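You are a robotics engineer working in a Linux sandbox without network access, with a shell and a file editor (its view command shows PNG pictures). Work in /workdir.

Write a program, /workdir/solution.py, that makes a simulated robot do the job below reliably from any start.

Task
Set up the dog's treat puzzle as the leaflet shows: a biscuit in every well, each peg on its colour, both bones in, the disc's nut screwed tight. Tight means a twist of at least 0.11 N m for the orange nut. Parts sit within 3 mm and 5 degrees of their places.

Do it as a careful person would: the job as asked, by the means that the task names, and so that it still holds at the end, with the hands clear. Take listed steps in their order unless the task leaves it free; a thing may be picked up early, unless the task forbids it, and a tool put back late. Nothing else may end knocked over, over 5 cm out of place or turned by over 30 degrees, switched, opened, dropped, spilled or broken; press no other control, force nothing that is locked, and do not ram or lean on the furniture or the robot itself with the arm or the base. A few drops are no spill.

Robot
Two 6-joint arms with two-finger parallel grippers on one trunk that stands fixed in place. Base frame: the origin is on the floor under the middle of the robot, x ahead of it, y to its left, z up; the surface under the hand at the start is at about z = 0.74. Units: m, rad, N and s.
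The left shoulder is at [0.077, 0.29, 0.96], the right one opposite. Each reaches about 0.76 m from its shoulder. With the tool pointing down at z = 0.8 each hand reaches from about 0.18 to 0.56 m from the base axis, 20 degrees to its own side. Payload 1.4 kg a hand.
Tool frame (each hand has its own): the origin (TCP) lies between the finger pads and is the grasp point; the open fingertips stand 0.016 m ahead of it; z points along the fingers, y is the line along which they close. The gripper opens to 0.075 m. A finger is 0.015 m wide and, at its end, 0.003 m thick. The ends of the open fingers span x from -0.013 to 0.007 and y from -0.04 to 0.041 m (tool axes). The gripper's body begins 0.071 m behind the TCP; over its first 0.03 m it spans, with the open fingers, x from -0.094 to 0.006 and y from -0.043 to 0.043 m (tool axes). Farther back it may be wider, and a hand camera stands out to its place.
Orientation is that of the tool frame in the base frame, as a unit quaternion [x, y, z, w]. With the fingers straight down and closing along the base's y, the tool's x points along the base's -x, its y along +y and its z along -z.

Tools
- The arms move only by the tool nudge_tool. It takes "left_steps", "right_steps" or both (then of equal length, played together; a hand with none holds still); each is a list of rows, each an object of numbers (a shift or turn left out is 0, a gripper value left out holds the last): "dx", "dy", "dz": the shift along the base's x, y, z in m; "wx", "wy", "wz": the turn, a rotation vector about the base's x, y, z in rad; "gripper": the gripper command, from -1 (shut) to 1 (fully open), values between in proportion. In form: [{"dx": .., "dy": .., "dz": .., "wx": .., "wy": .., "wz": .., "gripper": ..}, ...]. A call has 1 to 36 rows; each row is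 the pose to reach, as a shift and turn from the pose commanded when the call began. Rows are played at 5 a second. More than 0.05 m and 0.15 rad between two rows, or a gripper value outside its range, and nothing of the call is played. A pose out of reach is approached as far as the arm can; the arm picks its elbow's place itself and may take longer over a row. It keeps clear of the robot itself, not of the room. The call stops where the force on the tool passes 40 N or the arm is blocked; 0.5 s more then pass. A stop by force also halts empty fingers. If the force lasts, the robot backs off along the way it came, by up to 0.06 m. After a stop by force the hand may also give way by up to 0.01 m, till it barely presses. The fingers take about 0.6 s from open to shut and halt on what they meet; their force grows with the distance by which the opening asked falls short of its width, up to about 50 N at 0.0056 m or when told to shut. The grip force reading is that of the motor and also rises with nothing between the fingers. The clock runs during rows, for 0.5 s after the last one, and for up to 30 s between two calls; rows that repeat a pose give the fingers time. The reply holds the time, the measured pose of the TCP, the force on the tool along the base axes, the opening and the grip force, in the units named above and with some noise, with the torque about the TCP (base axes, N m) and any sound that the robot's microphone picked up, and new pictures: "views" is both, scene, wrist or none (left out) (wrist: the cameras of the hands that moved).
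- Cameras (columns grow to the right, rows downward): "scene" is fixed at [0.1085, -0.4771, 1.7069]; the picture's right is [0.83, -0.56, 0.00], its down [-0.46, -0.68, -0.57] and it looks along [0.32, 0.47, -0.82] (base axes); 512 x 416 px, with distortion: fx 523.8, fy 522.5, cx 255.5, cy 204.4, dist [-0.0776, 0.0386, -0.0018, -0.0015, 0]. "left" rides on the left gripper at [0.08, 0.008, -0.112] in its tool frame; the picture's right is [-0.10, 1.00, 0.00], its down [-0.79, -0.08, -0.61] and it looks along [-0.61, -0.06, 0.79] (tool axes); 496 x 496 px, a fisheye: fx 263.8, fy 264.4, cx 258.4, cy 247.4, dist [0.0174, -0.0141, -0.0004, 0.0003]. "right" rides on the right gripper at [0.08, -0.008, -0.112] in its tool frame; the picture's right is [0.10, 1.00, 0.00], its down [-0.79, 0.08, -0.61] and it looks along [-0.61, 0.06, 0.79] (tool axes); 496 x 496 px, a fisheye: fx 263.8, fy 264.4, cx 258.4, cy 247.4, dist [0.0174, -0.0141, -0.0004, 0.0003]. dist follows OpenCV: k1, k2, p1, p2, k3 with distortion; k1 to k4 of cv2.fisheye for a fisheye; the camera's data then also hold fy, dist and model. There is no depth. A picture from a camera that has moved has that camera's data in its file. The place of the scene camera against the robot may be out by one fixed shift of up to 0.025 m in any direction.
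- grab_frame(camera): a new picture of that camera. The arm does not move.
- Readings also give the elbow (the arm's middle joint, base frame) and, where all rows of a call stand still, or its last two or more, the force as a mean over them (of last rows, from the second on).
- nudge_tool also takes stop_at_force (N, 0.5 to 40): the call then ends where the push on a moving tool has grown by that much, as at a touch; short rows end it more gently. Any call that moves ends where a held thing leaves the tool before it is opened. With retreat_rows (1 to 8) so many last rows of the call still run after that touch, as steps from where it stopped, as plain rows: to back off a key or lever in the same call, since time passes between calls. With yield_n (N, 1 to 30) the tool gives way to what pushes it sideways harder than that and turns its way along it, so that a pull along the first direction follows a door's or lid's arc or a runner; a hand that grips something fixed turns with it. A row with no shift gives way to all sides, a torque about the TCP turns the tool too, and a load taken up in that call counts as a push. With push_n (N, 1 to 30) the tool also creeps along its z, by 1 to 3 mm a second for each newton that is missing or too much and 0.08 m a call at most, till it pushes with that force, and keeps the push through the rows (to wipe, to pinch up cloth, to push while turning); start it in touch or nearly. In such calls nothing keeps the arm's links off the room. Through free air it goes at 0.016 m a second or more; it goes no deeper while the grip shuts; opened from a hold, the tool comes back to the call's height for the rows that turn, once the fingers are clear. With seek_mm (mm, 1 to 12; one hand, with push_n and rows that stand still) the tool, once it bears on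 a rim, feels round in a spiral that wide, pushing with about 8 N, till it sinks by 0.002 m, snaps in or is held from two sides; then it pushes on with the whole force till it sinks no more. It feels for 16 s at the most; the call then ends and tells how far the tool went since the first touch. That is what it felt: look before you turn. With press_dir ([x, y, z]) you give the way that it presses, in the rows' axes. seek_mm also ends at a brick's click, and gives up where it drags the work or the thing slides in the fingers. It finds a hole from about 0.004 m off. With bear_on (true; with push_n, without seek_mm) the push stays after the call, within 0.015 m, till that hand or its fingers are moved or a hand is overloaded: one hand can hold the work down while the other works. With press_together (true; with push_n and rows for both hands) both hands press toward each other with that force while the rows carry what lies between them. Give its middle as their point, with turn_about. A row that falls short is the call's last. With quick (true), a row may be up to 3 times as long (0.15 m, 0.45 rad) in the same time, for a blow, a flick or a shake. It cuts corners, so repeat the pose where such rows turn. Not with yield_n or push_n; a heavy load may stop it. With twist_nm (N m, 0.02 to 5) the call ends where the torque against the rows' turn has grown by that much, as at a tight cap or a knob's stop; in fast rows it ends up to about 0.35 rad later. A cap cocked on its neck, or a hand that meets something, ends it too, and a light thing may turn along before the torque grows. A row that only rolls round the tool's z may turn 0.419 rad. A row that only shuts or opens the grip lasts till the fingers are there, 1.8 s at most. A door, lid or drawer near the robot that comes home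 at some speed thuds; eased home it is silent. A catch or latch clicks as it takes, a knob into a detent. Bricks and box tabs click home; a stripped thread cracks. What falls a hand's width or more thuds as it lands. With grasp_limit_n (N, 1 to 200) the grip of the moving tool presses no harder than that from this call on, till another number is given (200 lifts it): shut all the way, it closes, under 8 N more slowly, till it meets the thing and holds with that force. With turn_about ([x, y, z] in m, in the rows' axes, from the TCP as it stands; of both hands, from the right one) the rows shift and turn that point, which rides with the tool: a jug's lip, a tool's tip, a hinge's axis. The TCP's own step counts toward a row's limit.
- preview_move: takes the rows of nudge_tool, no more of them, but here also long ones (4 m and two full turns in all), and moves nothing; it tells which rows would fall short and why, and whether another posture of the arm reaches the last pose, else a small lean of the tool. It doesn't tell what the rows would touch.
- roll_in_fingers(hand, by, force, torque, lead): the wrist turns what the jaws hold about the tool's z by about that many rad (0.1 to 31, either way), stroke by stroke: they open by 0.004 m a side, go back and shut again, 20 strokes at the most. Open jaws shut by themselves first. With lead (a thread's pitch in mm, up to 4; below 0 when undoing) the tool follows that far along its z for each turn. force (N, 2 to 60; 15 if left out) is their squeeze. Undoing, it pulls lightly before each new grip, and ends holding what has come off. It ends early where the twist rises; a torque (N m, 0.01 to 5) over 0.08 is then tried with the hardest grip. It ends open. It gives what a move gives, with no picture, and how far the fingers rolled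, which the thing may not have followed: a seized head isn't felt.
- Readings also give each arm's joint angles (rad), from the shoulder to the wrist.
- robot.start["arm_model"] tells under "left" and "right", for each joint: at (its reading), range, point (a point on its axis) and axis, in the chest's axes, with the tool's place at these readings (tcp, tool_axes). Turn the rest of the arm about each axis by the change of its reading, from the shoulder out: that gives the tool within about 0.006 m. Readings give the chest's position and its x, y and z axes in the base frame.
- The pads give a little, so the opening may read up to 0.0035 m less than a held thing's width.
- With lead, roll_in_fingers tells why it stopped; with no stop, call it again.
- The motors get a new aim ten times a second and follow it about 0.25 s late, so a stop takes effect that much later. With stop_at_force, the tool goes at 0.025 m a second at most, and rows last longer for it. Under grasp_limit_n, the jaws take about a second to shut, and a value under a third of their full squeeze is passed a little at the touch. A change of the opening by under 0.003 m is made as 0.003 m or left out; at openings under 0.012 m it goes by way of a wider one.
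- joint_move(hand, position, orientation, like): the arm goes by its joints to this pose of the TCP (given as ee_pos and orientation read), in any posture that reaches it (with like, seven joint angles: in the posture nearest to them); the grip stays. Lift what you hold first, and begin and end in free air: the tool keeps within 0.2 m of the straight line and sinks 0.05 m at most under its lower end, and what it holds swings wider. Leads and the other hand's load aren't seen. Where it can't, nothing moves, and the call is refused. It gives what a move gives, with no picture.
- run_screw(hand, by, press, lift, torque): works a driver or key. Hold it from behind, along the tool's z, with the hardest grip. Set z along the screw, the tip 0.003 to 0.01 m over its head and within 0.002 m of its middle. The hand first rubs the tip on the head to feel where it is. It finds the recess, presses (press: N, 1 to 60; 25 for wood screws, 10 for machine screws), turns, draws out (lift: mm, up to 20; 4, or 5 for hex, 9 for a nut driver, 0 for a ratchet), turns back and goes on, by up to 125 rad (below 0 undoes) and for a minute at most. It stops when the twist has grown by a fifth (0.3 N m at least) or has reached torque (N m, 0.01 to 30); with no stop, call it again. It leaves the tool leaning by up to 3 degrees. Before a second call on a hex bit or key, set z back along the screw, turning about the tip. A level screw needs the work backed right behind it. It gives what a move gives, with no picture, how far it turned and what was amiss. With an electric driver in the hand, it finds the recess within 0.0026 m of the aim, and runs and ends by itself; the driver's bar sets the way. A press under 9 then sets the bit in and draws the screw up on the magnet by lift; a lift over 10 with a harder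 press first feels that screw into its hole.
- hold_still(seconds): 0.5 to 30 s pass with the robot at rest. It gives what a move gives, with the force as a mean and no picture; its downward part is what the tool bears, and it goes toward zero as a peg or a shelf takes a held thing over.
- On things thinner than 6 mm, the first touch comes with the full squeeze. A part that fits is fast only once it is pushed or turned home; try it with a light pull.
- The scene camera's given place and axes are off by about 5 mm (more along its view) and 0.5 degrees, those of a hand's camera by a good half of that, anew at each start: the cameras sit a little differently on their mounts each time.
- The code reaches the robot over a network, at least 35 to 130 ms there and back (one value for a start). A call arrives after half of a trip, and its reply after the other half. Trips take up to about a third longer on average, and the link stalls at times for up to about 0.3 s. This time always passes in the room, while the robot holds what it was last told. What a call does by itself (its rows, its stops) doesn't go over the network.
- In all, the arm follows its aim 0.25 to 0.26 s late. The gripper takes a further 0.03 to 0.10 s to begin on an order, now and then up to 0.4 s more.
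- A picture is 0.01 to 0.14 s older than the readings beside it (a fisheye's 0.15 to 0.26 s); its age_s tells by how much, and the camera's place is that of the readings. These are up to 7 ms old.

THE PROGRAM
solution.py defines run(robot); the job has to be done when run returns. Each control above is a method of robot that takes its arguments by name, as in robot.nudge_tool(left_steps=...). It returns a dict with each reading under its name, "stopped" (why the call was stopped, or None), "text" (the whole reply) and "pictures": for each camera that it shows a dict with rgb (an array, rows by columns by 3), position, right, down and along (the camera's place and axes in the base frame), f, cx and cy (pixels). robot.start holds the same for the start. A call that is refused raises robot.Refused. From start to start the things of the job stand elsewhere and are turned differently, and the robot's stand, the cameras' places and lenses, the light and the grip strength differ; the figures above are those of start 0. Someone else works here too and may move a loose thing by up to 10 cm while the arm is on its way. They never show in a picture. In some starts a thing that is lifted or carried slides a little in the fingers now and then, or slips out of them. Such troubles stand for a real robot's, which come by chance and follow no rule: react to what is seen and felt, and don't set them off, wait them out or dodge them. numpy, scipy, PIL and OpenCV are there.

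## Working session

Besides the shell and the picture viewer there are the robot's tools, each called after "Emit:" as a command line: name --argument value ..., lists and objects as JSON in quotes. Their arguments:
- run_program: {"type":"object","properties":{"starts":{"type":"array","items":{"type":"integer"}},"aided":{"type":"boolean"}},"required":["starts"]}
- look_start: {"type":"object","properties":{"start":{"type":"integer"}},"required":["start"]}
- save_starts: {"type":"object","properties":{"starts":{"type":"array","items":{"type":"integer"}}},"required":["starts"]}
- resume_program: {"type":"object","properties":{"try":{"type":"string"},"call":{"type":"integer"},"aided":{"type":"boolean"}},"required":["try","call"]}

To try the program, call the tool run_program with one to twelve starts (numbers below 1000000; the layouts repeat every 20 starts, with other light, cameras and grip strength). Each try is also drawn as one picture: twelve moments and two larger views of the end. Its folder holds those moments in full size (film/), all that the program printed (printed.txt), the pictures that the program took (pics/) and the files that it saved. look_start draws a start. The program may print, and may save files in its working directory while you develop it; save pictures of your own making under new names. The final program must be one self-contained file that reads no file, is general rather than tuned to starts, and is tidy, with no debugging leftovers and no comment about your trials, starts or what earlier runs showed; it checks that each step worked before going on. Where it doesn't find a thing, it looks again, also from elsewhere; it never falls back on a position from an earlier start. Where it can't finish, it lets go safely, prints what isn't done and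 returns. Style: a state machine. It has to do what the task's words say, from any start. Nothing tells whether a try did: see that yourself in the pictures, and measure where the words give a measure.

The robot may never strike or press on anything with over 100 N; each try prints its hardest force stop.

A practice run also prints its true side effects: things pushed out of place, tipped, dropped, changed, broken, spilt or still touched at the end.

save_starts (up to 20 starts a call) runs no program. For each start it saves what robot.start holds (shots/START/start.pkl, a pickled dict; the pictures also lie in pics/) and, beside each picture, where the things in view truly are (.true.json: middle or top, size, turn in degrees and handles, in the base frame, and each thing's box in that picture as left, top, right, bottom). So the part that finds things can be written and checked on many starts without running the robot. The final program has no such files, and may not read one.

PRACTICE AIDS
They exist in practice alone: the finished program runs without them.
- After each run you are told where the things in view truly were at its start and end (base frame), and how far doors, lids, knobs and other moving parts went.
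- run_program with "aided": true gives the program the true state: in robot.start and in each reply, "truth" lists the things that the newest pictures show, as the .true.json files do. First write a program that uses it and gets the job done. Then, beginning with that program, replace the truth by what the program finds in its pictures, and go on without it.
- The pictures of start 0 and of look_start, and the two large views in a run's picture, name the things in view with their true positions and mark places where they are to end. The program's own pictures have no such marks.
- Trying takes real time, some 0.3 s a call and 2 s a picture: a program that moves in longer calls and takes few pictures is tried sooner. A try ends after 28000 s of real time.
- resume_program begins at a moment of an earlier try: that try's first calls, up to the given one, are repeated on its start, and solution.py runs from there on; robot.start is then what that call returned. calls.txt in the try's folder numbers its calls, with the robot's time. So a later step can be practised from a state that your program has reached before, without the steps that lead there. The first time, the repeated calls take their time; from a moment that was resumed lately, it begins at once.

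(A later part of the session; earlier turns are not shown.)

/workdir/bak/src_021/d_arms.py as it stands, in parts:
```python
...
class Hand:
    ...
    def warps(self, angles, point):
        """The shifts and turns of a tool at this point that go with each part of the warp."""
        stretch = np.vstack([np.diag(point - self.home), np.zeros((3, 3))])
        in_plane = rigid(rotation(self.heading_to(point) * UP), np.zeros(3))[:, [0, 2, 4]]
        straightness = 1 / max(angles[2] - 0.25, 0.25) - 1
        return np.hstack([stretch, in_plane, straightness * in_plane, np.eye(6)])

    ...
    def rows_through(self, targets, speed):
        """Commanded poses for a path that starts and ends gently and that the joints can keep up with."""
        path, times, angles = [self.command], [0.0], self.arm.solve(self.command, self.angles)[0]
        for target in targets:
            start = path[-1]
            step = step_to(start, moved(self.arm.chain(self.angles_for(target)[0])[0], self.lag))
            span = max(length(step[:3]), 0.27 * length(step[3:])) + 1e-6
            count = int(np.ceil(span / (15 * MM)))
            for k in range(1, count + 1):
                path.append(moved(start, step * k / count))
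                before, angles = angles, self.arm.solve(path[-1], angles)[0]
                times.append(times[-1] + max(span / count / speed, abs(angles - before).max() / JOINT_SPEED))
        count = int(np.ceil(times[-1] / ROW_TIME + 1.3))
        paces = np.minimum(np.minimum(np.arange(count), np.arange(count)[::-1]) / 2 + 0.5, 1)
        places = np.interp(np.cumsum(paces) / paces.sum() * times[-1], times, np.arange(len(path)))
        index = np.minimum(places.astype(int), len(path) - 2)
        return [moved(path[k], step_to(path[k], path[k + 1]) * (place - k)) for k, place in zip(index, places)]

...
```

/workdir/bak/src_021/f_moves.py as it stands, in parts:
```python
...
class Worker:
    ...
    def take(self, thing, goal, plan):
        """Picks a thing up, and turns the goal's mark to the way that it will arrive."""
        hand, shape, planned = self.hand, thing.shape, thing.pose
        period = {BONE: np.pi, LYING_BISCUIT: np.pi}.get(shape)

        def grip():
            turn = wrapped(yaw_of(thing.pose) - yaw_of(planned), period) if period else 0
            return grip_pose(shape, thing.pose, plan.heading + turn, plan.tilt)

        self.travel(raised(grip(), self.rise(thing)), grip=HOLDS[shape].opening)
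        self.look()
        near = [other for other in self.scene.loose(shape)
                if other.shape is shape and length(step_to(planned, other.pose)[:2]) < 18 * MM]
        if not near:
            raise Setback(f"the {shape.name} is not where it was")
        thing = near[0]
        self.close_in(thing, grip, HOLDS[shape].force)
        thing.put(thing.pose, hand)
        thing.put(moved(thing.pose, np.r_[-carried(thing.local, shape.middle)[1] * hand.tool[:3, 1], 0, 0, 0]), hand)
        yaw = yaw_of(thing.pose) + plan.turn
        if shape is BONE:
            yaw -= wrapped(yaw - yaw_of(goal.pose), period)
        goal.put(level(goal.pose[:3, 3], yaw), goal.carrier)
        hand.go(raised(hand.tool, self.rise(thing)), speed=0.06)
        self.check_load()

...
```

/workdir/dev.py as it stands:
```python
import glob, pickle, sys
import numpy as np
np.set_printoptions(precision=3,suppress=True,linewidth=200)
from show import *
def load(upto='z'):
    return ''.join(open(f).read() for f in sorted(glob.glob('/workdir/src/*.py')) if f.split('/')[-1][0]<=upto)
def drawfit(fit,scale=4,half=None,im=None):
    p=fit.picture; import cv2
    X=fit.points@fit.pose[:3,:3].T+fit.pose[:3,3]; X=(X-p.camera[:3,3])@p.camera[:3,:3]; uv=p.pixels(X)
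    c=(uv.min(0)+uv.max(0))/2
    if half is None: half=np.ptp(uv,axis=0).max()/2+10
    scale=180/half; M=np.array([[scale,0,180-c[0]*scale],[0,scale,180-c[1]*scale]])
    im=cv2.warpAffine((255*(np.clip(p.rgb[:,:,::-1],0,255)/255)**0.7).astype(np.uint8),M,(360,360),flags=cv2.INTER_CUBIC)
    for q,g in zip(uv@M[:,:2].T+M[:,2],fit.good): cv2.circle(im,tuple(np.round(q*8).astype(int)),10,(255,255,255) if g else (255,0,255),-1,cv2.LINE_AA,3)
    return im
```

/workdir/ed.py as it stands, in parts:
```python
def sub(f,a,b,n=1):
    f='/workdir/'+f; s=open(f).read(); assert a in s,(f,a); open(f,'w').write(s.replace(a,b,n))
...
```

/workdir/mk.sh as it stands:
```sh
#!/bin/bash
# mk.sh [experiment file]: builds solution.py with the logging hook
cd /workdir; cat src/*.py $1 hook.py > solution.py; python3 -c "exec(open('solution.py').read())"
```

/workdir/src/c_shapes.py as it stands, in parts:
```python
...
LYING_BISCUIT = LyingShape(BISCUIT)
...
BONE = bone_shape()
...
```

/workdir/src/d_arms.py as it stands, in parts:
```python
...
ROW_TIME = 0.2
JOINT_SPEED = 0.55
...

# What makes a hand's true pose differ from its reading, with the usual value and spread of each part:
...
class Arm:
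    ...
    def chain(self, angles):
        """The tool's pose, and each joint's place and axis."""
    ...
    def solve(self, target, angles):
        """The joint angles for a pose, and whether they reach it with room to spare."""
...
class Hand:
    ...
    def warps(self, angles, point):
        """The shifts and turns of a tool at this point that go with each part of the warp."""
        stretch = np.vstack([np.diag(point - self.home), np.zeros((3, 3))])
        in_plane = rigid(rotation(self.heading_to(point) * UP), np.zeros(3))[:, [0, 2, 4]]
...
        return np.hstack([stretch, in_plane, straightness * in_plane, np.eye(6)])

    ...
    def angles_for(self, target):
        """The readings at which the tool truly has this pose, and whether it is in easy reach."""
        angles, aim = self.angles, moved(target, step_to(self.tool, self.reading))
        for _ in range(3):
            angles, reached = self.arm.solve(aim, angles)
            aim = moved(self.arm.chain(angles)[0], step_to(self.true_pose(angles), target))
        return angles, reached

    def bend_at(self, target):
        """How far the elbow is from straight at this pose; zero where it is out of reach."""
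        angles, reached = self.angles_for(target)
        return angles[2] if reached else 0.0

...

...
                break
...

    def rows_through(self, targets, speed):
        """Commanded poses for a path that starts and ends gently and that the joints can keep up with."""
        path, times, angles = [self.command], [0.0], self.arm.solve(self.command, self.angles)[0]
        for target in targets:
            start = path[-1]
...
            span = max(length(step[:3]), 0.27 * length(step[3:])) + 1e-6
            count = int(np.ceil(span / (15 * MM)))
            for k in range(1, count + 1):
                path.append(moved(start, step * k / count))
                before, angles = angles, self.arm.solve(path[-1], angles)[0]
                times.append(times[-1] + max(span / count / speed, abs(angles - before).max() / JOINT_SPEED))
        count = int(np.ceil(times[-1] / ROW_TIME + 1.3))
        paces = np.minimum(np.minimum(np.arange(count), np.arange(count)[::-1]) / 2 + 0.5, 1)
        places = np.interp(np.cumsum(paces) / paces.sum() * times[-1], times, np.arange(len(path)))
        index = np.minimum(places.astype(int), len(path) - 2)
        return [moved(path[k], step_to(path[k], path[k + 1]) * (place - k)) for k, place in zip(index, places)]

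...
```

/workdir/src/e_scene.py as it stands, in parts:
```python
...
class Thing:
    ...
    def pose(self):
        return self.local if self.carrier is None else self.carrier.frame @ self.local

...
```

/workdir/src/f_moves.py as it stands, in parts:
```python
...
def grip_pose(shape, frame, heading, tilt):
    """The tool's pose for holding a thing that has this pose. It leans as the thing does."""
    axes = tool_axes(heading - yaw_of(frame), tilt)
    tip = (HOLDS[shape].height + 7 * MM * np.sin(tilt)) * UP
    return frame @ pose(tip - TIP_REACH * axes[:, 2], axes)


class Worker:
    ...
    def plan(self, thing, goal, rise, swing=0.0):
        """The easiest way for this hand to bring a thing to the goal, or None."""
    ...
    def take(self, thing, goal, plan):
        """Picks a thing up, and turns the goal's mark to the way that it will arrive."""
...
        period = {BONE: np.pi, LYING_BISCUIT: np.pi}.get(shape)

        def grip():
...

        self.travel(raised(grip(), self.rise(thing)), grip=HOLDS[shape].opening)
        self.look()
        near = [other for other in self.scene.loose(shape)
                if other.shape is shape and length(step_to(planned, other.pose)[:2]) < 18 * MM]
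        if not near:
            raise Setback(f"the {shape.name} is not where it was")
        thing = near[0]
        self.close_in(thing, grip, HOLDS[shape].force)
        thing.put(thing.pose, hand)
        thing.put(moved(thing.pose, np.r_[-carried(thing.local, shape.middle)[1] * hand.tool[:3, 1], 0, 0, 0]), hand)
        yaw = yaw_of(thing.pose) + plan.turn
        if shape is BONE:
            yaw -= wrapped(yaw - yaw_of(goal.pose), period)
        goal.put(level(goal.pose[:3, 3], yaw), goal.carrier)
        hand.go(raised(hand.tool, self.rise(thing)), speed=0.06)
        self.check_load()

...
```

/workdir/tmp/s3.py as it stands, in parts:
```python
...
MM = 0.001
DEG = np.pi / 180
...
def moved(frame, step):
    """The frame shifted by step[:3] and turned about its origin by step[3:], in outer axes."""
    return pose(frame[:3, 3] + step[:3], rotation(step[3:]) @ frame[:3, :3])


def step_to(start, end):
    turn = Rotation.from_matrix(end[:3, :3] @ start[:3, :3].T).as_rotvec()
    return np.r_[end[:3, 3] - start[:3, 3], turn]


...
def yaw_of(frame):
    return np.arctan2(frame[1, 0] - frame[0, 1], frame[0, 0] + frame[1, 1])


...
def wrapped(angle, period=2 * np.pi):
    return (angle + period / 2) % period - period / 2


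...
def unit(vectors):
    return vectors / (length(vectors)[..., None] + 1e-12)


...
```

```bash
cd /workdir && cat ed.py && python3 - <<'EOF'
from ed import *
sub('src/d_arms.py', 'JOINT_SPEED = 0.55\n', 'JOINT_SPEED = 0.55\nLEAST_BEND = 0.55\n')
sub('src/d_arms.py', 'straightness = 1 / max(angles[2] - 0.25, 0.25) - 1', 'straightness = 1 / max(angles[2] - 0.25, 0.37) - 1')
sub('src/d_arms.py', '''    def rows_through(self, targets, speed):''', '''    def command_for(self, target):
        """The command for a true pose. An arm that is nearly straight swings, so it stops short of that."""
        command = moved(self.arm.chain(self.angles_for(target)[0])[0], self.lag)
        for _ in range(50):
            if self.arm.solve(command, self.angles)[0][2] > LEAST_BEND:
                break
            command[:2, 3] += 1 * MM * unit(self.shoulder[:2] - command[:2, 3])
        return command

    def rows_through(self, targets, speed):''')
sub('src/d_arms.py', 'step = step_to(start, moved(self.arm.chain(self.angles_for(target)[0])[0], self.lag))', 'step = step_to(start, self.command_for(target))')
sub('src/f_moves.py', '''        hand, shape, planned = self.hand, thing.shape, thing.pose
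        period = {BONE: np.pi, LYING_BISCUIT: np.pi}.get(shape)

        def grip():
            turn = wrapped(yaw_of(thing.pose) - yaw_of(planned), period) if period else 0
            return grip_pose(shape, thing.pose, plan.heading + turn, plan.tilt)
''', '''        hand, shape, planned, tilt = self.hand, thing.shape, thing.pose, plan.tilt
        period = {BONE: np.pi, LYING_BISCUIT: np.pi}.get(shape)

        def grip():
            nonlocal tilt
            heading = plan.heading + (wrapped(yaw_of(thing.pose) - yaw_of(planned), period) if period else 0)
            while tilt < plan.tilt + 5 * DEG and hand.bend_at(grip_pose(shape, thing.pose, heading, tilt)) < 0.65:
                tilt += 2 * DEG
            return grip_pose(shape, thing.pose, heading, tilt)
''')
EOF
./mk.sh && grep -h " plan " runs/023_start*/trace.txt | grep -v biscuit | head -50
```

```text
def sub(f,a,b,n=1):
    f='/workdir/'+f; s=open(f).read(); assert a in s,(f,a); open(f,'w').write(s.replace(a,b,n))
def between(f,a,b,new):
    f='/workdir/'+f; s=open(f).read(); i=s.index(a); j=s.index(b,i) if b else len(s); open(f,'w').write(s[:i]+new+s[j:])
370 plan disc [614.5, 398.8, 753.7] left [10.0, 20.0, -35.0]
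430 plan nut [658.8, -321.2, 749.9] right [-2.0, 28.0, 47.0]
453 plan nut [367.3, 5.0, 743.1] left [-44.0, 14.0, 69.0]
613 plan blue peg [480.3, 302.7, 751.3] left [0.0, 20.0, -11.0]
641 plan yellow peg [454.3, 432.9, 751.0] left [19.0, 10.0, -31.0]
673 plan red peg [469.4, 367.0, 749.8] left [9.0, 10.0, -24.0]
707 plan bone [642.9, -185.7, 751.5] right [7.0, 30.0, -7.0]
735 plan bone [656.4, -265.6, 749.8] right [6.0, 26.0, -6.0]
379 plan disc [611.0, 418.1, 751.0] left [12.0, 20.0, -36.0]
455 plan nut [674.8, -276.8, 748.8] right [2.0, 30.0, 42.0]
482 plan nut [370.0, 5.9, 743.4] left [-43.0, 16.0, 69.0]
649 plan blue peg [465.4, 341.9, 749.1] left [6.0, 20.0, -17.0]
691 plan yellow peg [459.3, 476.1, 750.9] left [24.0, 10.0, -36.0]
732 plan red peg [464.4, 409.8, 748.8] left [15.0, 10.0, -30.0]
761 plan bone [644.8, -147.2, 747.4] right [16.0, 28.0, -16.0]
801 plan bone [657.0, -220.4, 749.7] right [17.0, 26.0, -17.0]
835 plan bone [661.0, -225.8, 748.6] right [18.0, 28.0, -18.0]
391 plan disc [616.5, 426.3, 750.2] left [13.0, 26.0, -37.0]
446 plan nut [665.9, -301.3, 746.0] right [-0.0, 32.0, 45.0]
471 plan nut [366.9, 1.5, 740.2] left [-44.0, 22.0, 70.0]
625 plan blue peg [483.7, 329.2, 748.1] left [4.0, 24.0, -15.0]
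651 plan yellow peg [455.7, 458.5, 748.1] left [22.0, 10.0, -34.0]
683 plan red peg [471.0, 393.7, 747.3] left [13.0, 10.0, -27.0]
712 plan bone [631.8, -169.5, 749.4] right [13.0, 32.0, -13.0]
763 plan bone [652.9, -245.6, 746.6] right [12.0, 28.0, -12.0]
358 plan disc [613.4, 402.0, 751.5] left [10.0, 24.0, -35.0]
426 plan nut [672.0, -272.6, 746.4] right [3.0, 30.0, 42.0]
447 plan nut [368.2, 5.5, 740.6] left [-44.0, 20.0, 69.0]
604 plan blue peg [480.8, 304.2, 750.3] left [1.0, 22.0, -11.0]
632 plan yellow peg [449.9, 434.6, 748.2] left [19.0, 10.0, -31.0]
659 plan red peg [466.3, 369.5, 747.5] left [10.0, 10.0, -24.0]
687 plan bone [650.2, -142.2, 745.9] right [13.0, 30.0, -13.0]
730 plan bone [658.4, -215.4, 748.2] right [11.0, 28.0, -11.0]
```

Emit:
run_program --starts '[13,14,15,16]'

```text
start 13: the program ran to its end; ended at 1469 s after 866 calls; force stops 0; side effects: none; picture: runs/024_start13/film.png
truly, at the start (base frame, m): treat puzzle base middle [0.53, 0.085, 0.779], turned -90.0 degrees; dog biscuit middle [0.435, -0.208, 0.757], turned -170.0 degrees; dog biscuit middle [0.445, -0.263, 0.757], turned -130.0 degrees; dog biscuit middle [0.455, -0.318, 0.757], turned -90.0 degrees; dog biscuit middle [0.488, -0.201, 0.757], turned -50.0 degrees; dog biscuit middle [0.498, -0.256, 0.757], turned -10.0 degrees; dog biscuit middle [0.508, -0.311, 0.757], turned 30.0 degrees; dog biscuit middle [0.54, -0.195, 0.757], turned 70.0 degrees; dog biscuit middle [0.55, -0.25, 0.757], turned 110.0 degrees; dog biscuit middle [0.56, -0.305, 0.757], turned 150.0 degrees; red peg middle [0.462, 0.379, 0.769], turned -167.0 degrees; yellow peg middle [0.447, 0.443, 0.769], turned -167.0 degrees; blue peg middle [0.477, 0.314, 0.769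], turned -167.0 degrees; bone lid middle [0.631, -0.168, 0.76], turned -80.0 degrees; bone lid middle [0.644, -0.242, 0.76], turned -80.0 degrees; green disc middle [0.608, 0.413, 0.761], turned -137.0 degrees
truly, at the end (base frame, m): treat puzzle base middle [0.53, 0.085, 0.779], turned -90.0 degrees; red peg middle [0.463, 0.195, 0.792], turned 167.0 degrees; yellow peg middle [0.531, 0.194, 0.792], turned 160.0 degrees; blue peg middle [0.598, 0.194, 0.792], turned -180.0 degrees; bone lid middle [0.582, -0.024, 0.783], turned -90.0 degrees; bone lid middle [0.479, -0.025, 0.783], turned -90.0 degrees; green disc middle [0.53, 0.084, 0.79], turned -90.0 degrees; orange nut middle [0.53, 0.085, 0.814], turned -79.0 degrees; grey peg board middle [0.564, 0.403, 0.744], turned -77.0 degrees; grey biscuit board middle [0.558, -0.244, 0.744], turned -80.0 degrees
None state  [] CALIBRATE

start 14: the program ran to its end; ended at 1516 s after 860 calls; force stops 0; side effects: none; picture: runs/024_start14/film.png
truly, at the start (base frame, m): treat puzzle base middle [0.53, 0.085, 0.779], turned -90.0 degrees; dog biscuit middle [0.44, -0.19, 0.757], turned -168.0 degrees; dog biscuit middle [0.452, -0.245, 0.757], turned -128.0 degrees; dog biscuit middle [0.463, -0.3, 0.757], turned -88.0 degrees; dog biscuit middle [0.493, -0.182, 0.757], turned -48.0 degrees; dog biscuit middle [0.504, -0.237, 0.757], turned -8.0 degrees; dog biscuit middle [0.516, -0.292, 0.757], turned 32.0 degrees; dog biscuit middle [0.545, -0.174, 0.757], turned 72.0 degrees; dog biscuit middle [0.557, -0.229, 0.757], turned 112.0 degrees; dog biscuit middle [0.568, -0.284, 0.757], turned 152.0 degrees; red peg middle [0.461, 0.397, 0.769], turned -168.0 degrees; yellow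 peg middle [0.447, 0.461, 0.769], turned -168.0 degrees; blue peg middle [0.474, 0.332, 0.769], turned -168.0 degrees; bone lid middle [0.635, -0.145, 0.76], turned -78.0 degrees; bone lid middle [0.65, -0.219, 0.76], turned -78.0 degrees; green disc middle [0.607, 0.429, 0.761], turned -138.0 degrees
truly, at the end (base frame, m): treat puzzle base middle [0.53, 0.085, 0.779], turned -90.0 degrees; red peg middle [0.462, 0.194, 0.792], turned 164.0 degrees; yellow peg middle [0.53, 0.194, 0.792], turned 157.0 degrees; blue peg middle [0.599, 0.194, 0.792], turned 177.0 degrees; bone lid middle [0.582, -0.025, 0.783], turned -90.0 degrees; bone lid middle [0.479, -0.025, 0.783], turned -90.0 degrees; green disc middle [0.53, 0.084, 0.79], turned -87.0 degrees; orange nut middle [0.53, 0.085, 0.814], turned -75.0 degrees; grey peg board middle [0.563, 0.419, 0.744], turned -78.0 degrees; grey biscuit board middle [0.565, -0.223, 0.744], turned -78.0 degrees
None state  [] CALIBRATE
Setback at a biscuit in every well: the biscuit is not where it was

start 15: the program ran to its end; ended at 1498 s after 854 calls; force stops 0; side effects: none; picture: runs/024_start15/film.png
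truly, at the start (base frame, m): treat puzzle base middle [0.53, 0.085, 0.779], turned -90.0 degrees; dog biscuit middle [0.44, -0.203, 0.757], turned -166.0 degrees; dog biscuit middle [0.453, -0.257, 0.757], turned -126.0 degrees; dog biscuit middle [0.466, -0.312, 0.757], turned -86.0 degrees; dog biscuit middle [0.493, -0.193, 0.757], turned -46.0 degrees; dog biscuit middle [0.506, -0.248, 0.757], turned -6.0 degrees; dog biscuit middle [0.519, -0.302, 0.757], turned 34.0 degrees; dog biscuit middle [0.545, -0.184, 0.757], turned 74.0 degrees; dog biscuit middle [0.558, -0.238, 0.757], turned 114.0 degrees; dog biscuit middle [0.571, -0.293, 0.757], turned 154.0 degrees; red peg middle [0.463, 0.382, 0.769], turned -170.0 degrees; yellow peg middle [0.452, 0.448, 0.769], turned -170.0 degrees; blue peg middle [0.474, 0.317, 0.769], turned -170.0 degrees; bone lid middle [0.634, -0.152, 0.76], turned -76.0 degrees; bone lid middle [0.651, -0.225, 0.76], turned -76.0 degrees; green disc middle [0.611, 0.408, 0.761], turned -140.0 degrees
truly, at the end (base frame, m): treat puzzle base middle [0.53, 0.085, 0.779], turned -90.0 degrees; red peg middle [0.461, 0.195, 0.792], turned 164.0 degrees; yellow peg middle [0.531, 0.194, 0.792], turned 156.0 degrees; blue peg middle [0.599, 0.194, 0.792], turned 176.0 degrees; bone lid middle [0.583, -0.025, 0.783], turned -90.0 degrees; bone lid middle [0.478, -0.026, 0.783], turned -90.0 degrees; green disc middle [0.529, 0.084, 0.79], turned -91.0 degrees; orange nut middle [0.53, 0.085, 0.814], turned -54.0 degrees; grey peg board middle [0.566, 0.4, 0.744], turned -80.0 degrees; grey biscuit board middle [0.566, -0.232, 0.744], turned -76.0 degrees
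None state  [] CALIBRATE

start 16: the program ran to its end; ended at 1538 s after 907 calls; force stops 0; side effects: none; picture: runs/024_start16/film.png
truly, at the start (base frame, m): treat puzzle base middle [0.53, 0.085, 0.779], turned -90.0 degrees; dog biscuit middle [0.44, -0.187, 0.757], turned -168.0 degrees; dog biscuit middle [0.452, -0.242, 0.757], turned -128.0 degrees; dog biscuit middle [0.464, -0.297, 0.757], turned -88.0 degrees; dog biscuit middle [0.493, -0.179, 0.757], turned -48.0 degrees; dog biscuit middle [0.504, -0.234, 0.757], turned -8.0 degrees; dog biscuit middle [0.516, -0.289, 0.757], turned 32.0 degrees; dog biscuit middle [0.545, -0.171, 0.757], turned 72.0 degrees; dog biscuit middle [0.557, -0.226, 0.757], turned 112.0 degrees; dog biscuit middle [0.569, -0.281, 0.757], turned 152.0 degrees; red peg middle [0.462, 0.368, 0.769], turned -168.0 degrees; yellow peg middle [0.449, 0.433, 0.769], turned -168.0 degrees; blue peg middle [0.476, 0.303, 0.769], turned -168.0 degrees; bone lid middle [0.635, -0.142, 0.76], turned -78.0 degrees; bone lid middle [0.651, -0.215, 0.76], turned -78.0 degrees; green disc middle [0.609, 0.399, 0.761], turned -138.0 degrees
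truly, at the end (base frame, m): treat puzzle base middle [0.53, 0.085, 0.779], turned -90.0 degrees; red peg middle [0.461, 0.194, 0.792], turned 168.0 degrees; yellow peg middle [0.531, 0.194, 0.792], turned 161.0 degrees; blue peg middle [0.599, 0.194, 0.792], turned 180.0 degrees; bone lid middle [0.583, -0.025, 0.783], turned -90.0 degrees; bone lid middle [0.478, -0.024, 0.783], turned -90.0 degrees; green disc middle [0.53, 0.085, 0.79], turned -90.0 degrees; orange nut middle [0.53, 0.085, 0.814], turned -77.0 degrees; grey peg board middle [0.565, 0.39, 0.744], turned -78.0 degrees; grey biscuit board middle [0.565, -0.22, 0.744], turned -78.0 degrees
None state  [] CALIBRATE
Setback at a biscuit in every well: the biscuit sits awry in the fingers
Setback at both bones in: the fingers did not close on the bone
```

```bash
cd /workdir && for s in 14 16; do echo == $s; grep -v -e settle -e width -e state -e fits runs/024_start$s/trace.txt | grep -B8 -A8 Setback; done; for s in 13 14 15 16; do echo == $s; grep -e align -e held -e "sits disc" runs/024_start$s/trace.txt; done
```

```text
== 14
4 board  [535.9, 98.8, 783.2] 0.95 600
38 board  [532.1, 86.8, 779.7] 0.98 622
68 plan biscuit [445.1, -188.6, 743.6] left [-52.0, 36.0, 41.0]
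Setback at a biscuit in every well: the biscuit is not where it was
84 plan biscuit [497.0, -185.9, 749.5] right [15.0, 10.0, 30.0]
92 take biscuit [-2.2, -0.6, -2.8, -9.7, 3.3, -1.7] 0.92
98 load biscuit [1.4, 0.1, 23.5] 1.27
101 load biscuit [1.5, 0.2, 23.5] 0.25
107 plan biscuit [366.0, -0.4, 741.5] left [-44.0, 20.0, 33.0]
115 take biscuit [-1.3, 0.5, -3.1, 10.4, 0.4, -6.2] 0.96
121 load biscuit [3.3, -0.2, 24.8] 0.8
124 load biscuit [3.4, -0.2, 24.8] 0.24
== 16
312 load biscuit [4.7, 0.3, 24.3] 0.33
312 bring biscuit [-0.7, 0.4, -0.3, 5.5, -1.6, 1.9] [-1.   1.1 -1.7]
314 lower biscuit [-0.8, -0.3, -2.6, -2.2, 1.6, -1.6] 0.01
319 well  [] (-30, -30) 580 53 247 76
319 plan biscuit [519.3, -287.2, 748.1] right [2.0, 26.0, 26.0]
327 take biscuit [-1.1, 0.7, -2.0, 1.1, 3.2, -0.5] 0.97
331 load biscuit [4.9, 0.2, 23.5] 1.48
334 load biscuit [4.3, 0.2, 23.5] 7.76
Setback at a biscuit in every well: the biscuit sits awry in the fingers
338 load biscuit [4.1, 0.3, 23.2] 0.64
344 plan biscuit [364.7, 3.0, 741.9] right [45.0, 26.0, -17.0]
350 take biscuit [-1.2, -1.2, -2.6, -14.9, -3.3, 1.9] 0.86
355 load biscuit [6.0, 0.1, 25.8] 0.39
358 load biscuit [6.0, 0.2, 26.1] 0.79
362 load biscuit [6.0, 0.3, 26.1] 0.3
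362 bring biscuit [0.7, -0.7, -3.5, -3.9, 3.5, -8.1] [-0.7 -0.2 -0.7]
363 lower biscuit [0.4, -0.9, -1.4, -3.7, 2.8, -8.2] 0.01
--
773 load red peg [4.2, -0.1, 40.0] 0.21
773 bring red peg [0.5, 0.0, 1.6, 2.6, -2.7, 3.1] [-0.8 -1.9 -3.7]
776 load red peg [4.0, -0.2, 40.1] 0.25
776 sink red peg [-0.0, 1.0, 2.1, 4.3, 0.6, 3.8] [-0.42, 0.31, 1.89]
782 sits red peg [-1.1, -0.0, -0.5, 1.2, -1.6, -0.3] (0.98, 44)
782 plan bone [652.0, -143.0, 747.7] right [9.0, 30.0, -9.0]
791 take bone [-1.2, -1.8, -9.8, 1.2, 44.9, -5.6] 0.6
795 take bone [-0.8, 0.1, -1.8, -2.4, 4.2, 1.5] 0.57
Setback at both bones in: the fingers did not close on the bone
811 sits bone [] None
814 sits bone [] None
817 sits bone [] None
820 sits bone [] None
820 plan bone [642.8, -143.3, 748.4] right [13.0, 30.0, -13.0]
828 take bone [2.3, -1.5, -1.8, -3.6, -12.5, -9.3] 0.86
834 load bone [5.1, 0.2, 24.8] 1.03
837 load bone [5.1, 0.2, 25.0] 0.88
== 13
432 sits disc [0.3, -0.2, 0.0, 1.6, -3.7, -6.7] (0.9, 324)
435 align disc [] 83.03 0.84
452 align disc [] 2.34 0.87
466 align disc [] 1.42 0.88
652 held nut [] 0.34 0.26
866 align disc [] 1.07 0.9
== 14
422 sits disc [0.4, -0.7, 0.1, 1.7, -4.0, -2.0] (0.92, 334)
425 align disc [] 84.34 0.87
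442 align disc [] 1.44 0.89
628 held nut [] 0.3 0.24
860 align disc [] -2.85 0.91
== 15
408 sits disc [0.5, -0.7, 0.1, 1.2, -3.1, -4.9] (0.92, 334)
411 align disc [] 84.77 0.94
426 align disc [] 1.86 0.92
440 align disc [] 0.65 0.9
633 held nut [] 0.23 0.26
635 held nut [] 0.42 0.26
854 align disc [] 0.69 0.9
== 16
440 sits disc [-0.1, 0.2, -0.2, 0.9, -2.8, -5.2] (0.91, 318)
443 align disc [] 82.52 0.9
462 align disc [] 1.83 0.9
476 align disc [] 1.22 0.9
656 held nut [] 0.29 0.24
907 align disc [] 0.94 0.9
```

View /workdir/runs/024_start16/film.png

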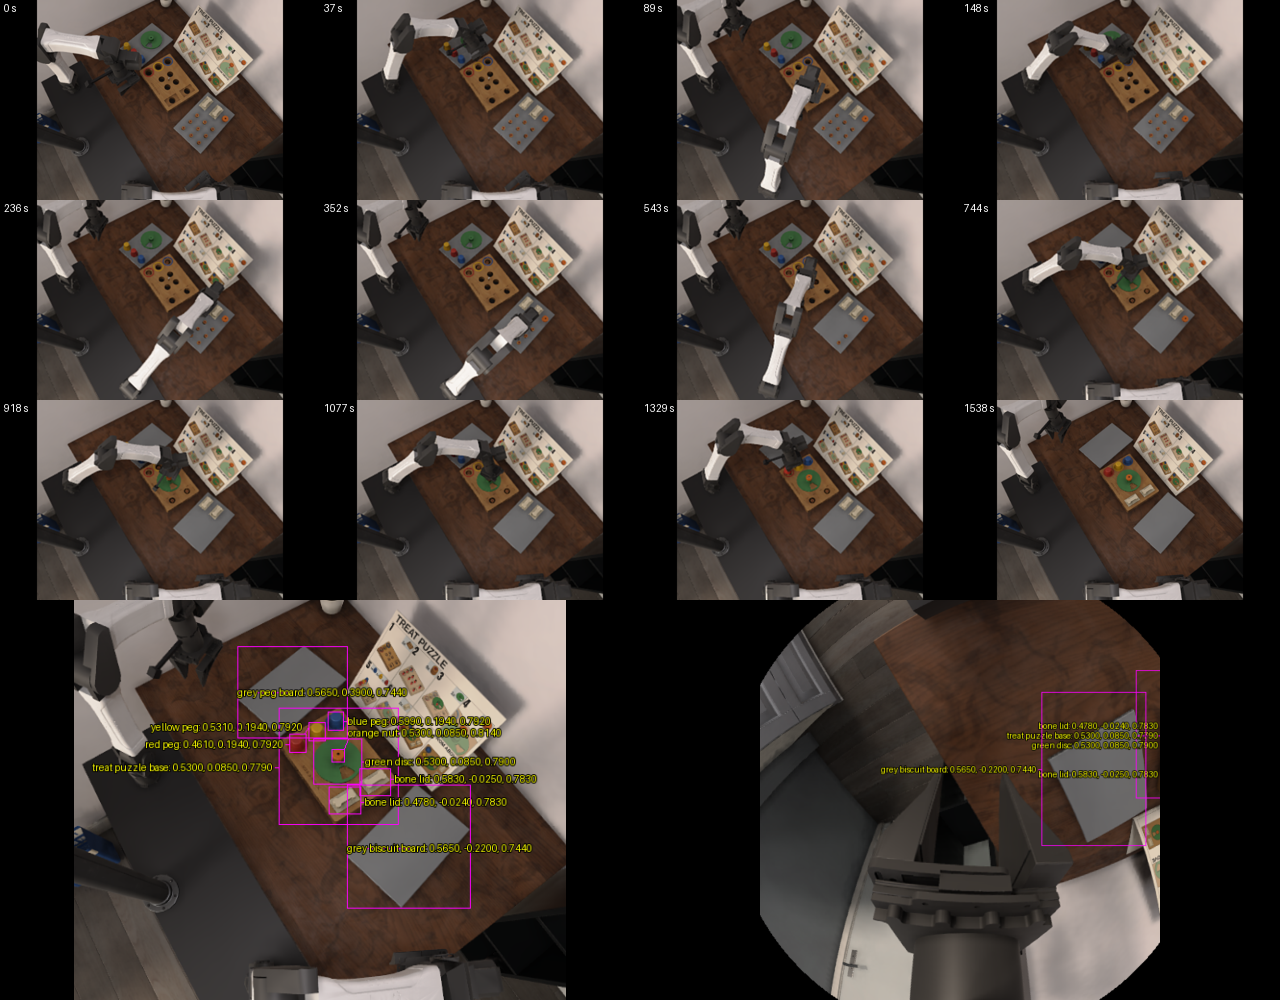

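```bash
cd /workdir && cat ds.py u12.py vp.py lg.py; sed -n '/^442 align/,/^640 /p' runs/024_start14/trace.txt | grep -v -e settle -e fits -e state | cut -c1-170 | head -90
```

```text
# snapshots as scenes and pictures, with the current src
from dev import *
from replay import Replay
exec(load('f')); T=[]; trace=lambda *a:T.append(a)
SHAPES={s.name:s for s in (BISCUIT,NUT,DISC,BONE,*PEGS.values())}
class FakeHand:
    def __init__(s,tool): s.tool=s.frame=tool
_R={}
def snaps(run):
    out=pickle.load(open(f'/workdir/runs/{run}/snaps.pkl','rb'))
    for s in out: s['run']=run
    return out
def build(s):
    R=_R.get(s['run']) or _R.setdefault(s['run'],Replay(s['run']))
    data=R.get(s['call'])['pictures'][s['side']]
    p=Picture(data,s['camera'],s['gains'],[(s['mount'],x) for x in (*finger_solids(s['width']),HAND_BODY)])
    sc=Scene(); sc.calibration.values[-4:]=np.r_[s['board'][:3,3],yaw_of(s['board'])]; h=FakeHand(s['tool'])
    for n,P,c in s['things']:
        t=Thing(SHAPES[n],None); t.put(P,{None:None,'board':sc,'hand':h}[c]); sc.things.append(t)
    return sc,p,h
def tile(p,fits,centre,half,label='',size=400):
    c=p.pixels(carried(inverse(p.camera),centre)); k=size/(2*half); M=np.array([[-k,0,size/2+c[0]*k],[0,-k,size/2+c[1]*k]])
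    im=cv2.warpAffine((255*(np.clip(p.rgb[:,:,::-1],0,255)/255)**0.7).astype(np.uint8),M,(size,size),flags=cv2.INTER_CUBIC)
    for f in fits:
        if f is None or not f.share: continue
        for q,g in zip(p.pixels(carried(inverse(p.camera)@f.pose,f.points))@M[:,:2].T+M[:,2],f.good):
            cv2.circle(im,tuple(np.round(q*8).astype(int)),10,((0,255,0) if f.shape.name else (255,255,0)) if g else (255,0,255),-1,cv2.LINE_AA,3)
    return lab(im,label)
from ds import *
out=[]
for run,calls in (('021_start7',(831,834,855,858)),('021_start8',(817,820,925,928))):
  for s in snaps(run):
    if s['call'] in calls:
        sc,p,h=build(s); t=[t for t in sc.things if t.carrier is h][0]
        fit=Fit(p,t.shape,t.pose,spread_of(.05,.05,.02,.02),(3,2),sc.hidden(t))
        fb=Fit(p,BOARD,sc.frame,spread_of(.05,.05,.02,.02),(3,2),sc.hidden(board=False))
        print(s['call'],s['board_fit'],fit.share,np.round(carried(inverse(sc.frame),t.pose[:3,3])*1000,1))
        out.append(tile(p,[fit,fb],t.middle,85,str(s['call']),480))
print(len(out))
cv2.imwrite('tmp/a.png',np.vstack([np.hstack(out[k:k+4]) for k in (0,4)]))
# vp.py run half cols call...: crops of the pictures near these calls
import sys
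from show import *
from replay import *
R=Replay(sys.argv[1]); h=int(sys.argv[2]); ims=[]
for i in map(int,sys.argv[4:]):
    for j in (i-1,i,i-2,i+1,i+2,i+3):
        if j<len(R.log) and R.log[j][0]=='grab_frame':
            im=cv2.imread(list(R.log[j][2]['pictures'].values())[0]['file'])
            if h: im=im[225-h:225+h,258-h:258+h]
            ims.append(lab(cv2.resize((255*(im/255)**0.75).astype(np.uint8)[::-1,::-1],(320,320),interpolation=cv2.INTER_CUBIC),j)); break
montage(ims,int(sys.argv[3]),'tmp/a.png')
import pickle,sys,numpy as np
np.set_printoptions(precision=3,suppress=True,linewidth=220)
log=pickle.load(open(f'/workdir/runs/{sys.argv[1]}/log.pkl','rb'))
a,b=(int(sys.argv[2]),int(sys.argv[3])) if len(sys.argv)>3 else (0,len(log))
h='left'
for i,(n,kw,r) in enumerate(log):
    for k in kw:
        if k.endswith('_steps'): h=k[:-6]
    if kw.get('hand'): h=kw['hand']
    if not a<=i<b: continue
    if n=='grab_frame': print(i,'pic',kw['camera']); continue
    if 'refused' in r: print(i,n,r); continue
    rows=kw.get(h+'_steps') or [{}]
    e=rows[-1]; g=[x['gripper'] for x in rows if 'gripper' in x]
    print(i,f"{r['time']:.1f}",n[:5],h[0],len(rows),np.round([1000*e.get(k,0) for k in('dx','dy','dz')],1),'g'+str(np.round(g,2)) if g else '',{k:v for k,v in kw.items() if not k.endswith('_steps')} or '','pos',np.round(np.array(r[h+'_ee_pos'])*1000,1),'F',r.get(h+'_mean force',r[h+'_ft_force']),'Tz',r[h+'_torque'][2],'w',r[h+'_width'],r[h+'_grasp_force'],('q',r[h+'_joint angles']) if len(sys.argv)>4 else '',(r['stopped'] or '')[:90])
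442 align disc [] 1.44 0.89
442 plan nut [668.5, -277.6, 747.8] right [22.0, 32.0, 22.0]
451 take nut [-1.3, -0.2, -5.1, -0.3, -2.3, -1.5] 0.88
453 width nut [32.9]
456 load nut [5.8, 0.1, 25.3] 0.7
459 load nut [6.0, 0.1, 24.8] 0.21
465 plan nut [366.2, 3.9, 741.0] left [-44.0, 16.0, 70.0]
473 take nut [-0.2, 1.5, -0.4, 9.0, -3.0, 6.1] 0.91
474 width nut [32.5]
477 load nut [3.2, -0.2, 24.6] 1.57
480 load nut [3.3, -0.2, 24.5] 0.28
484 load nut [3.4, -0.2, 24.6] 0.48
484 bring nut [0.5, 1.4, 0.3, 3.1, -7.7, 9.7] [ 0.4 -0.6 -2.4]
488 load nut [3.4, -0.2, 24.5] 0.54
488 bring nut [1.2, -0.6, 3.6, -2.4, -9.1, -0.5] [ 0.9  0.6 -2.2]
492 load nut [3.4, -0.2, 24.5] 0.1
492 bring nut [0.1, -0.6, 1.2, 1.5, -1.0, -3.1] [ 1.5  0.3 -0.4]
495 load nut [3.6, -0.2, 24.6] 0.59
495 sink nut [-0.2, -0.0, 0.6, 8.5, -5.8, -3.6] [0.92, -0.4, 1.82]
496 nut on nut [0.4, 0.5, -0.6, -8.0, -7.7, 5.4] [1.8, -0.7, 3.7]
498 pull nut [0.4, 0.7, 1.4, 2.7, 3.9, 3.3] [4.3, -1.6, -3.3]
510 take nut [-0.3, 0.2, -1.7, -0.4, 4.5, -1.7] 0.87
511 width nut [33.3]
512 stroke nut [32.2] 0 0.0 0.03 [-2.65, 1.18, 0.19] 
515 width nut [33.3]
516 stroke nut [31.8] 1 0.02 0.03 [-4.38, 1.31, 0.43] 
520 width nut [32.5]
521 stroke nut [31.5] 2 0.04 0.03 [-2.63, 0.7, -0.15] 
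525 width nut [32.5]
526 stroke nut [31.1] 3 0.03 0.03 [-5.13, 2.34, 0.19] 
530 seen nut [0.0, 0.1, 30.8] True
531 width nut [33.3]
532 stroke nut [30.8] 4 0.04 0.03 [-0.62, -0.23, 0.08] 
535 width nut [33.3]
536 stroke nut [30.5] 5 0.02 0.03 [-4.4, 2.32, -0.29] 
540 width nut [32.9]
541 stroke nut [30.1] 6 0.03 0.03 [1.17, -0.92, 0.9] 
545 width nut [32.5]
546 stroke nut [29.8] 7 0.02 0.03 [-3.36, 1.5, 0.15] 
550 seen nut [-0.1, 0.0, 29.5] True
551 width nut [32.9]
552 stroke nut [29.5] 8 0.02 0.03 [-2.33, 0.65, 0.01] 
556 width nut [33.3]
557 stroke nut [29.1] 9 0.02 0.03 [4.26, -2.16, 0.4] 
561 width nut [33.3]
562 stroke nut [28.8] 10 0.03 0.03 [-2.43, 0.79, -0.54] 
566 width nut [32.2]
567 stroke nut [28.4] 11 0.02 0.03 [-0.92, 0.44, -0.06] 
571 seen nut [0.0, 0.0, 28.0] True
573 width nut [33.3]
574 stroke nut [28.0] 12 0.01 0.03 [-5.02, 1.93, 0.19] 
577 width nut [33.3]
578 stroke nut [27.6] 13 0.05 0.03 [-6.5, 2.34, 0.14] 
582 width nut [33.3]
583 stroke nut [27.3] 14 0.04 0.03 [-2.96, 0.07, 0.03] 
587 width nut [32.5]
588 stroke nut [26.9] 15 0.01 0.03 [-0.34, 0.26, 0.88] 
592 seen nut [0.0, 0.0, 26.6] True
593 width nut [32.5]
594 stroke nut [26.6] 16 0.05 0.03 [-2.94, 1.18, 0.12] 
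597 width nut [33.3]
598 stroke nut [26.3] 17 0.06 0.03 [-4.75, 1.88, 0.03] 
602 width nut [33.3]
603 stroke nut [26.0] 18 0.05 0.03 [-6.33, 2.58, -0.27] 
606 width nut [32.5]
607 stroke nut [26.0] 19 0.01 0.03 [-2.55, 1.03, 0.09] 
611 seen nut [0.2, 0.1, 25.1] True
613 width nut [32.2]
614 stroke nut [25.1] 20 -0.05 0.03 [-0.3, 0.4, 0.1] stopped in row 12 (left hand): the torque grew by the amount asked; th
618 seen nut [-0.1, -0.1, 25.2] True
620 width nut [33.3]
622 wind nut [] 50.0 49.67 0.17 0.03
623 wind nut [] 48.5 48.61 0.14 0.03
624 wind nut [] 47.0 46.78 0.13 0.03
625 wind nut [] 45.5 45.43 0.15 0.03
626 wind nut [] 44.0 44.32 0.18 0.03
627 wind nut [] 42.5 43.4 0.31 0.03
628 held nut [] 0.3 0.24
631 plan blue peg [480.0, 331.0, 751.4] left [4.0, 20.0, -15.0]
638 take blue peg [-0.9, -0.1, -2.2, -14.6, 5.6, -2.1] 0.93
640 width blue peg [32.2]
```

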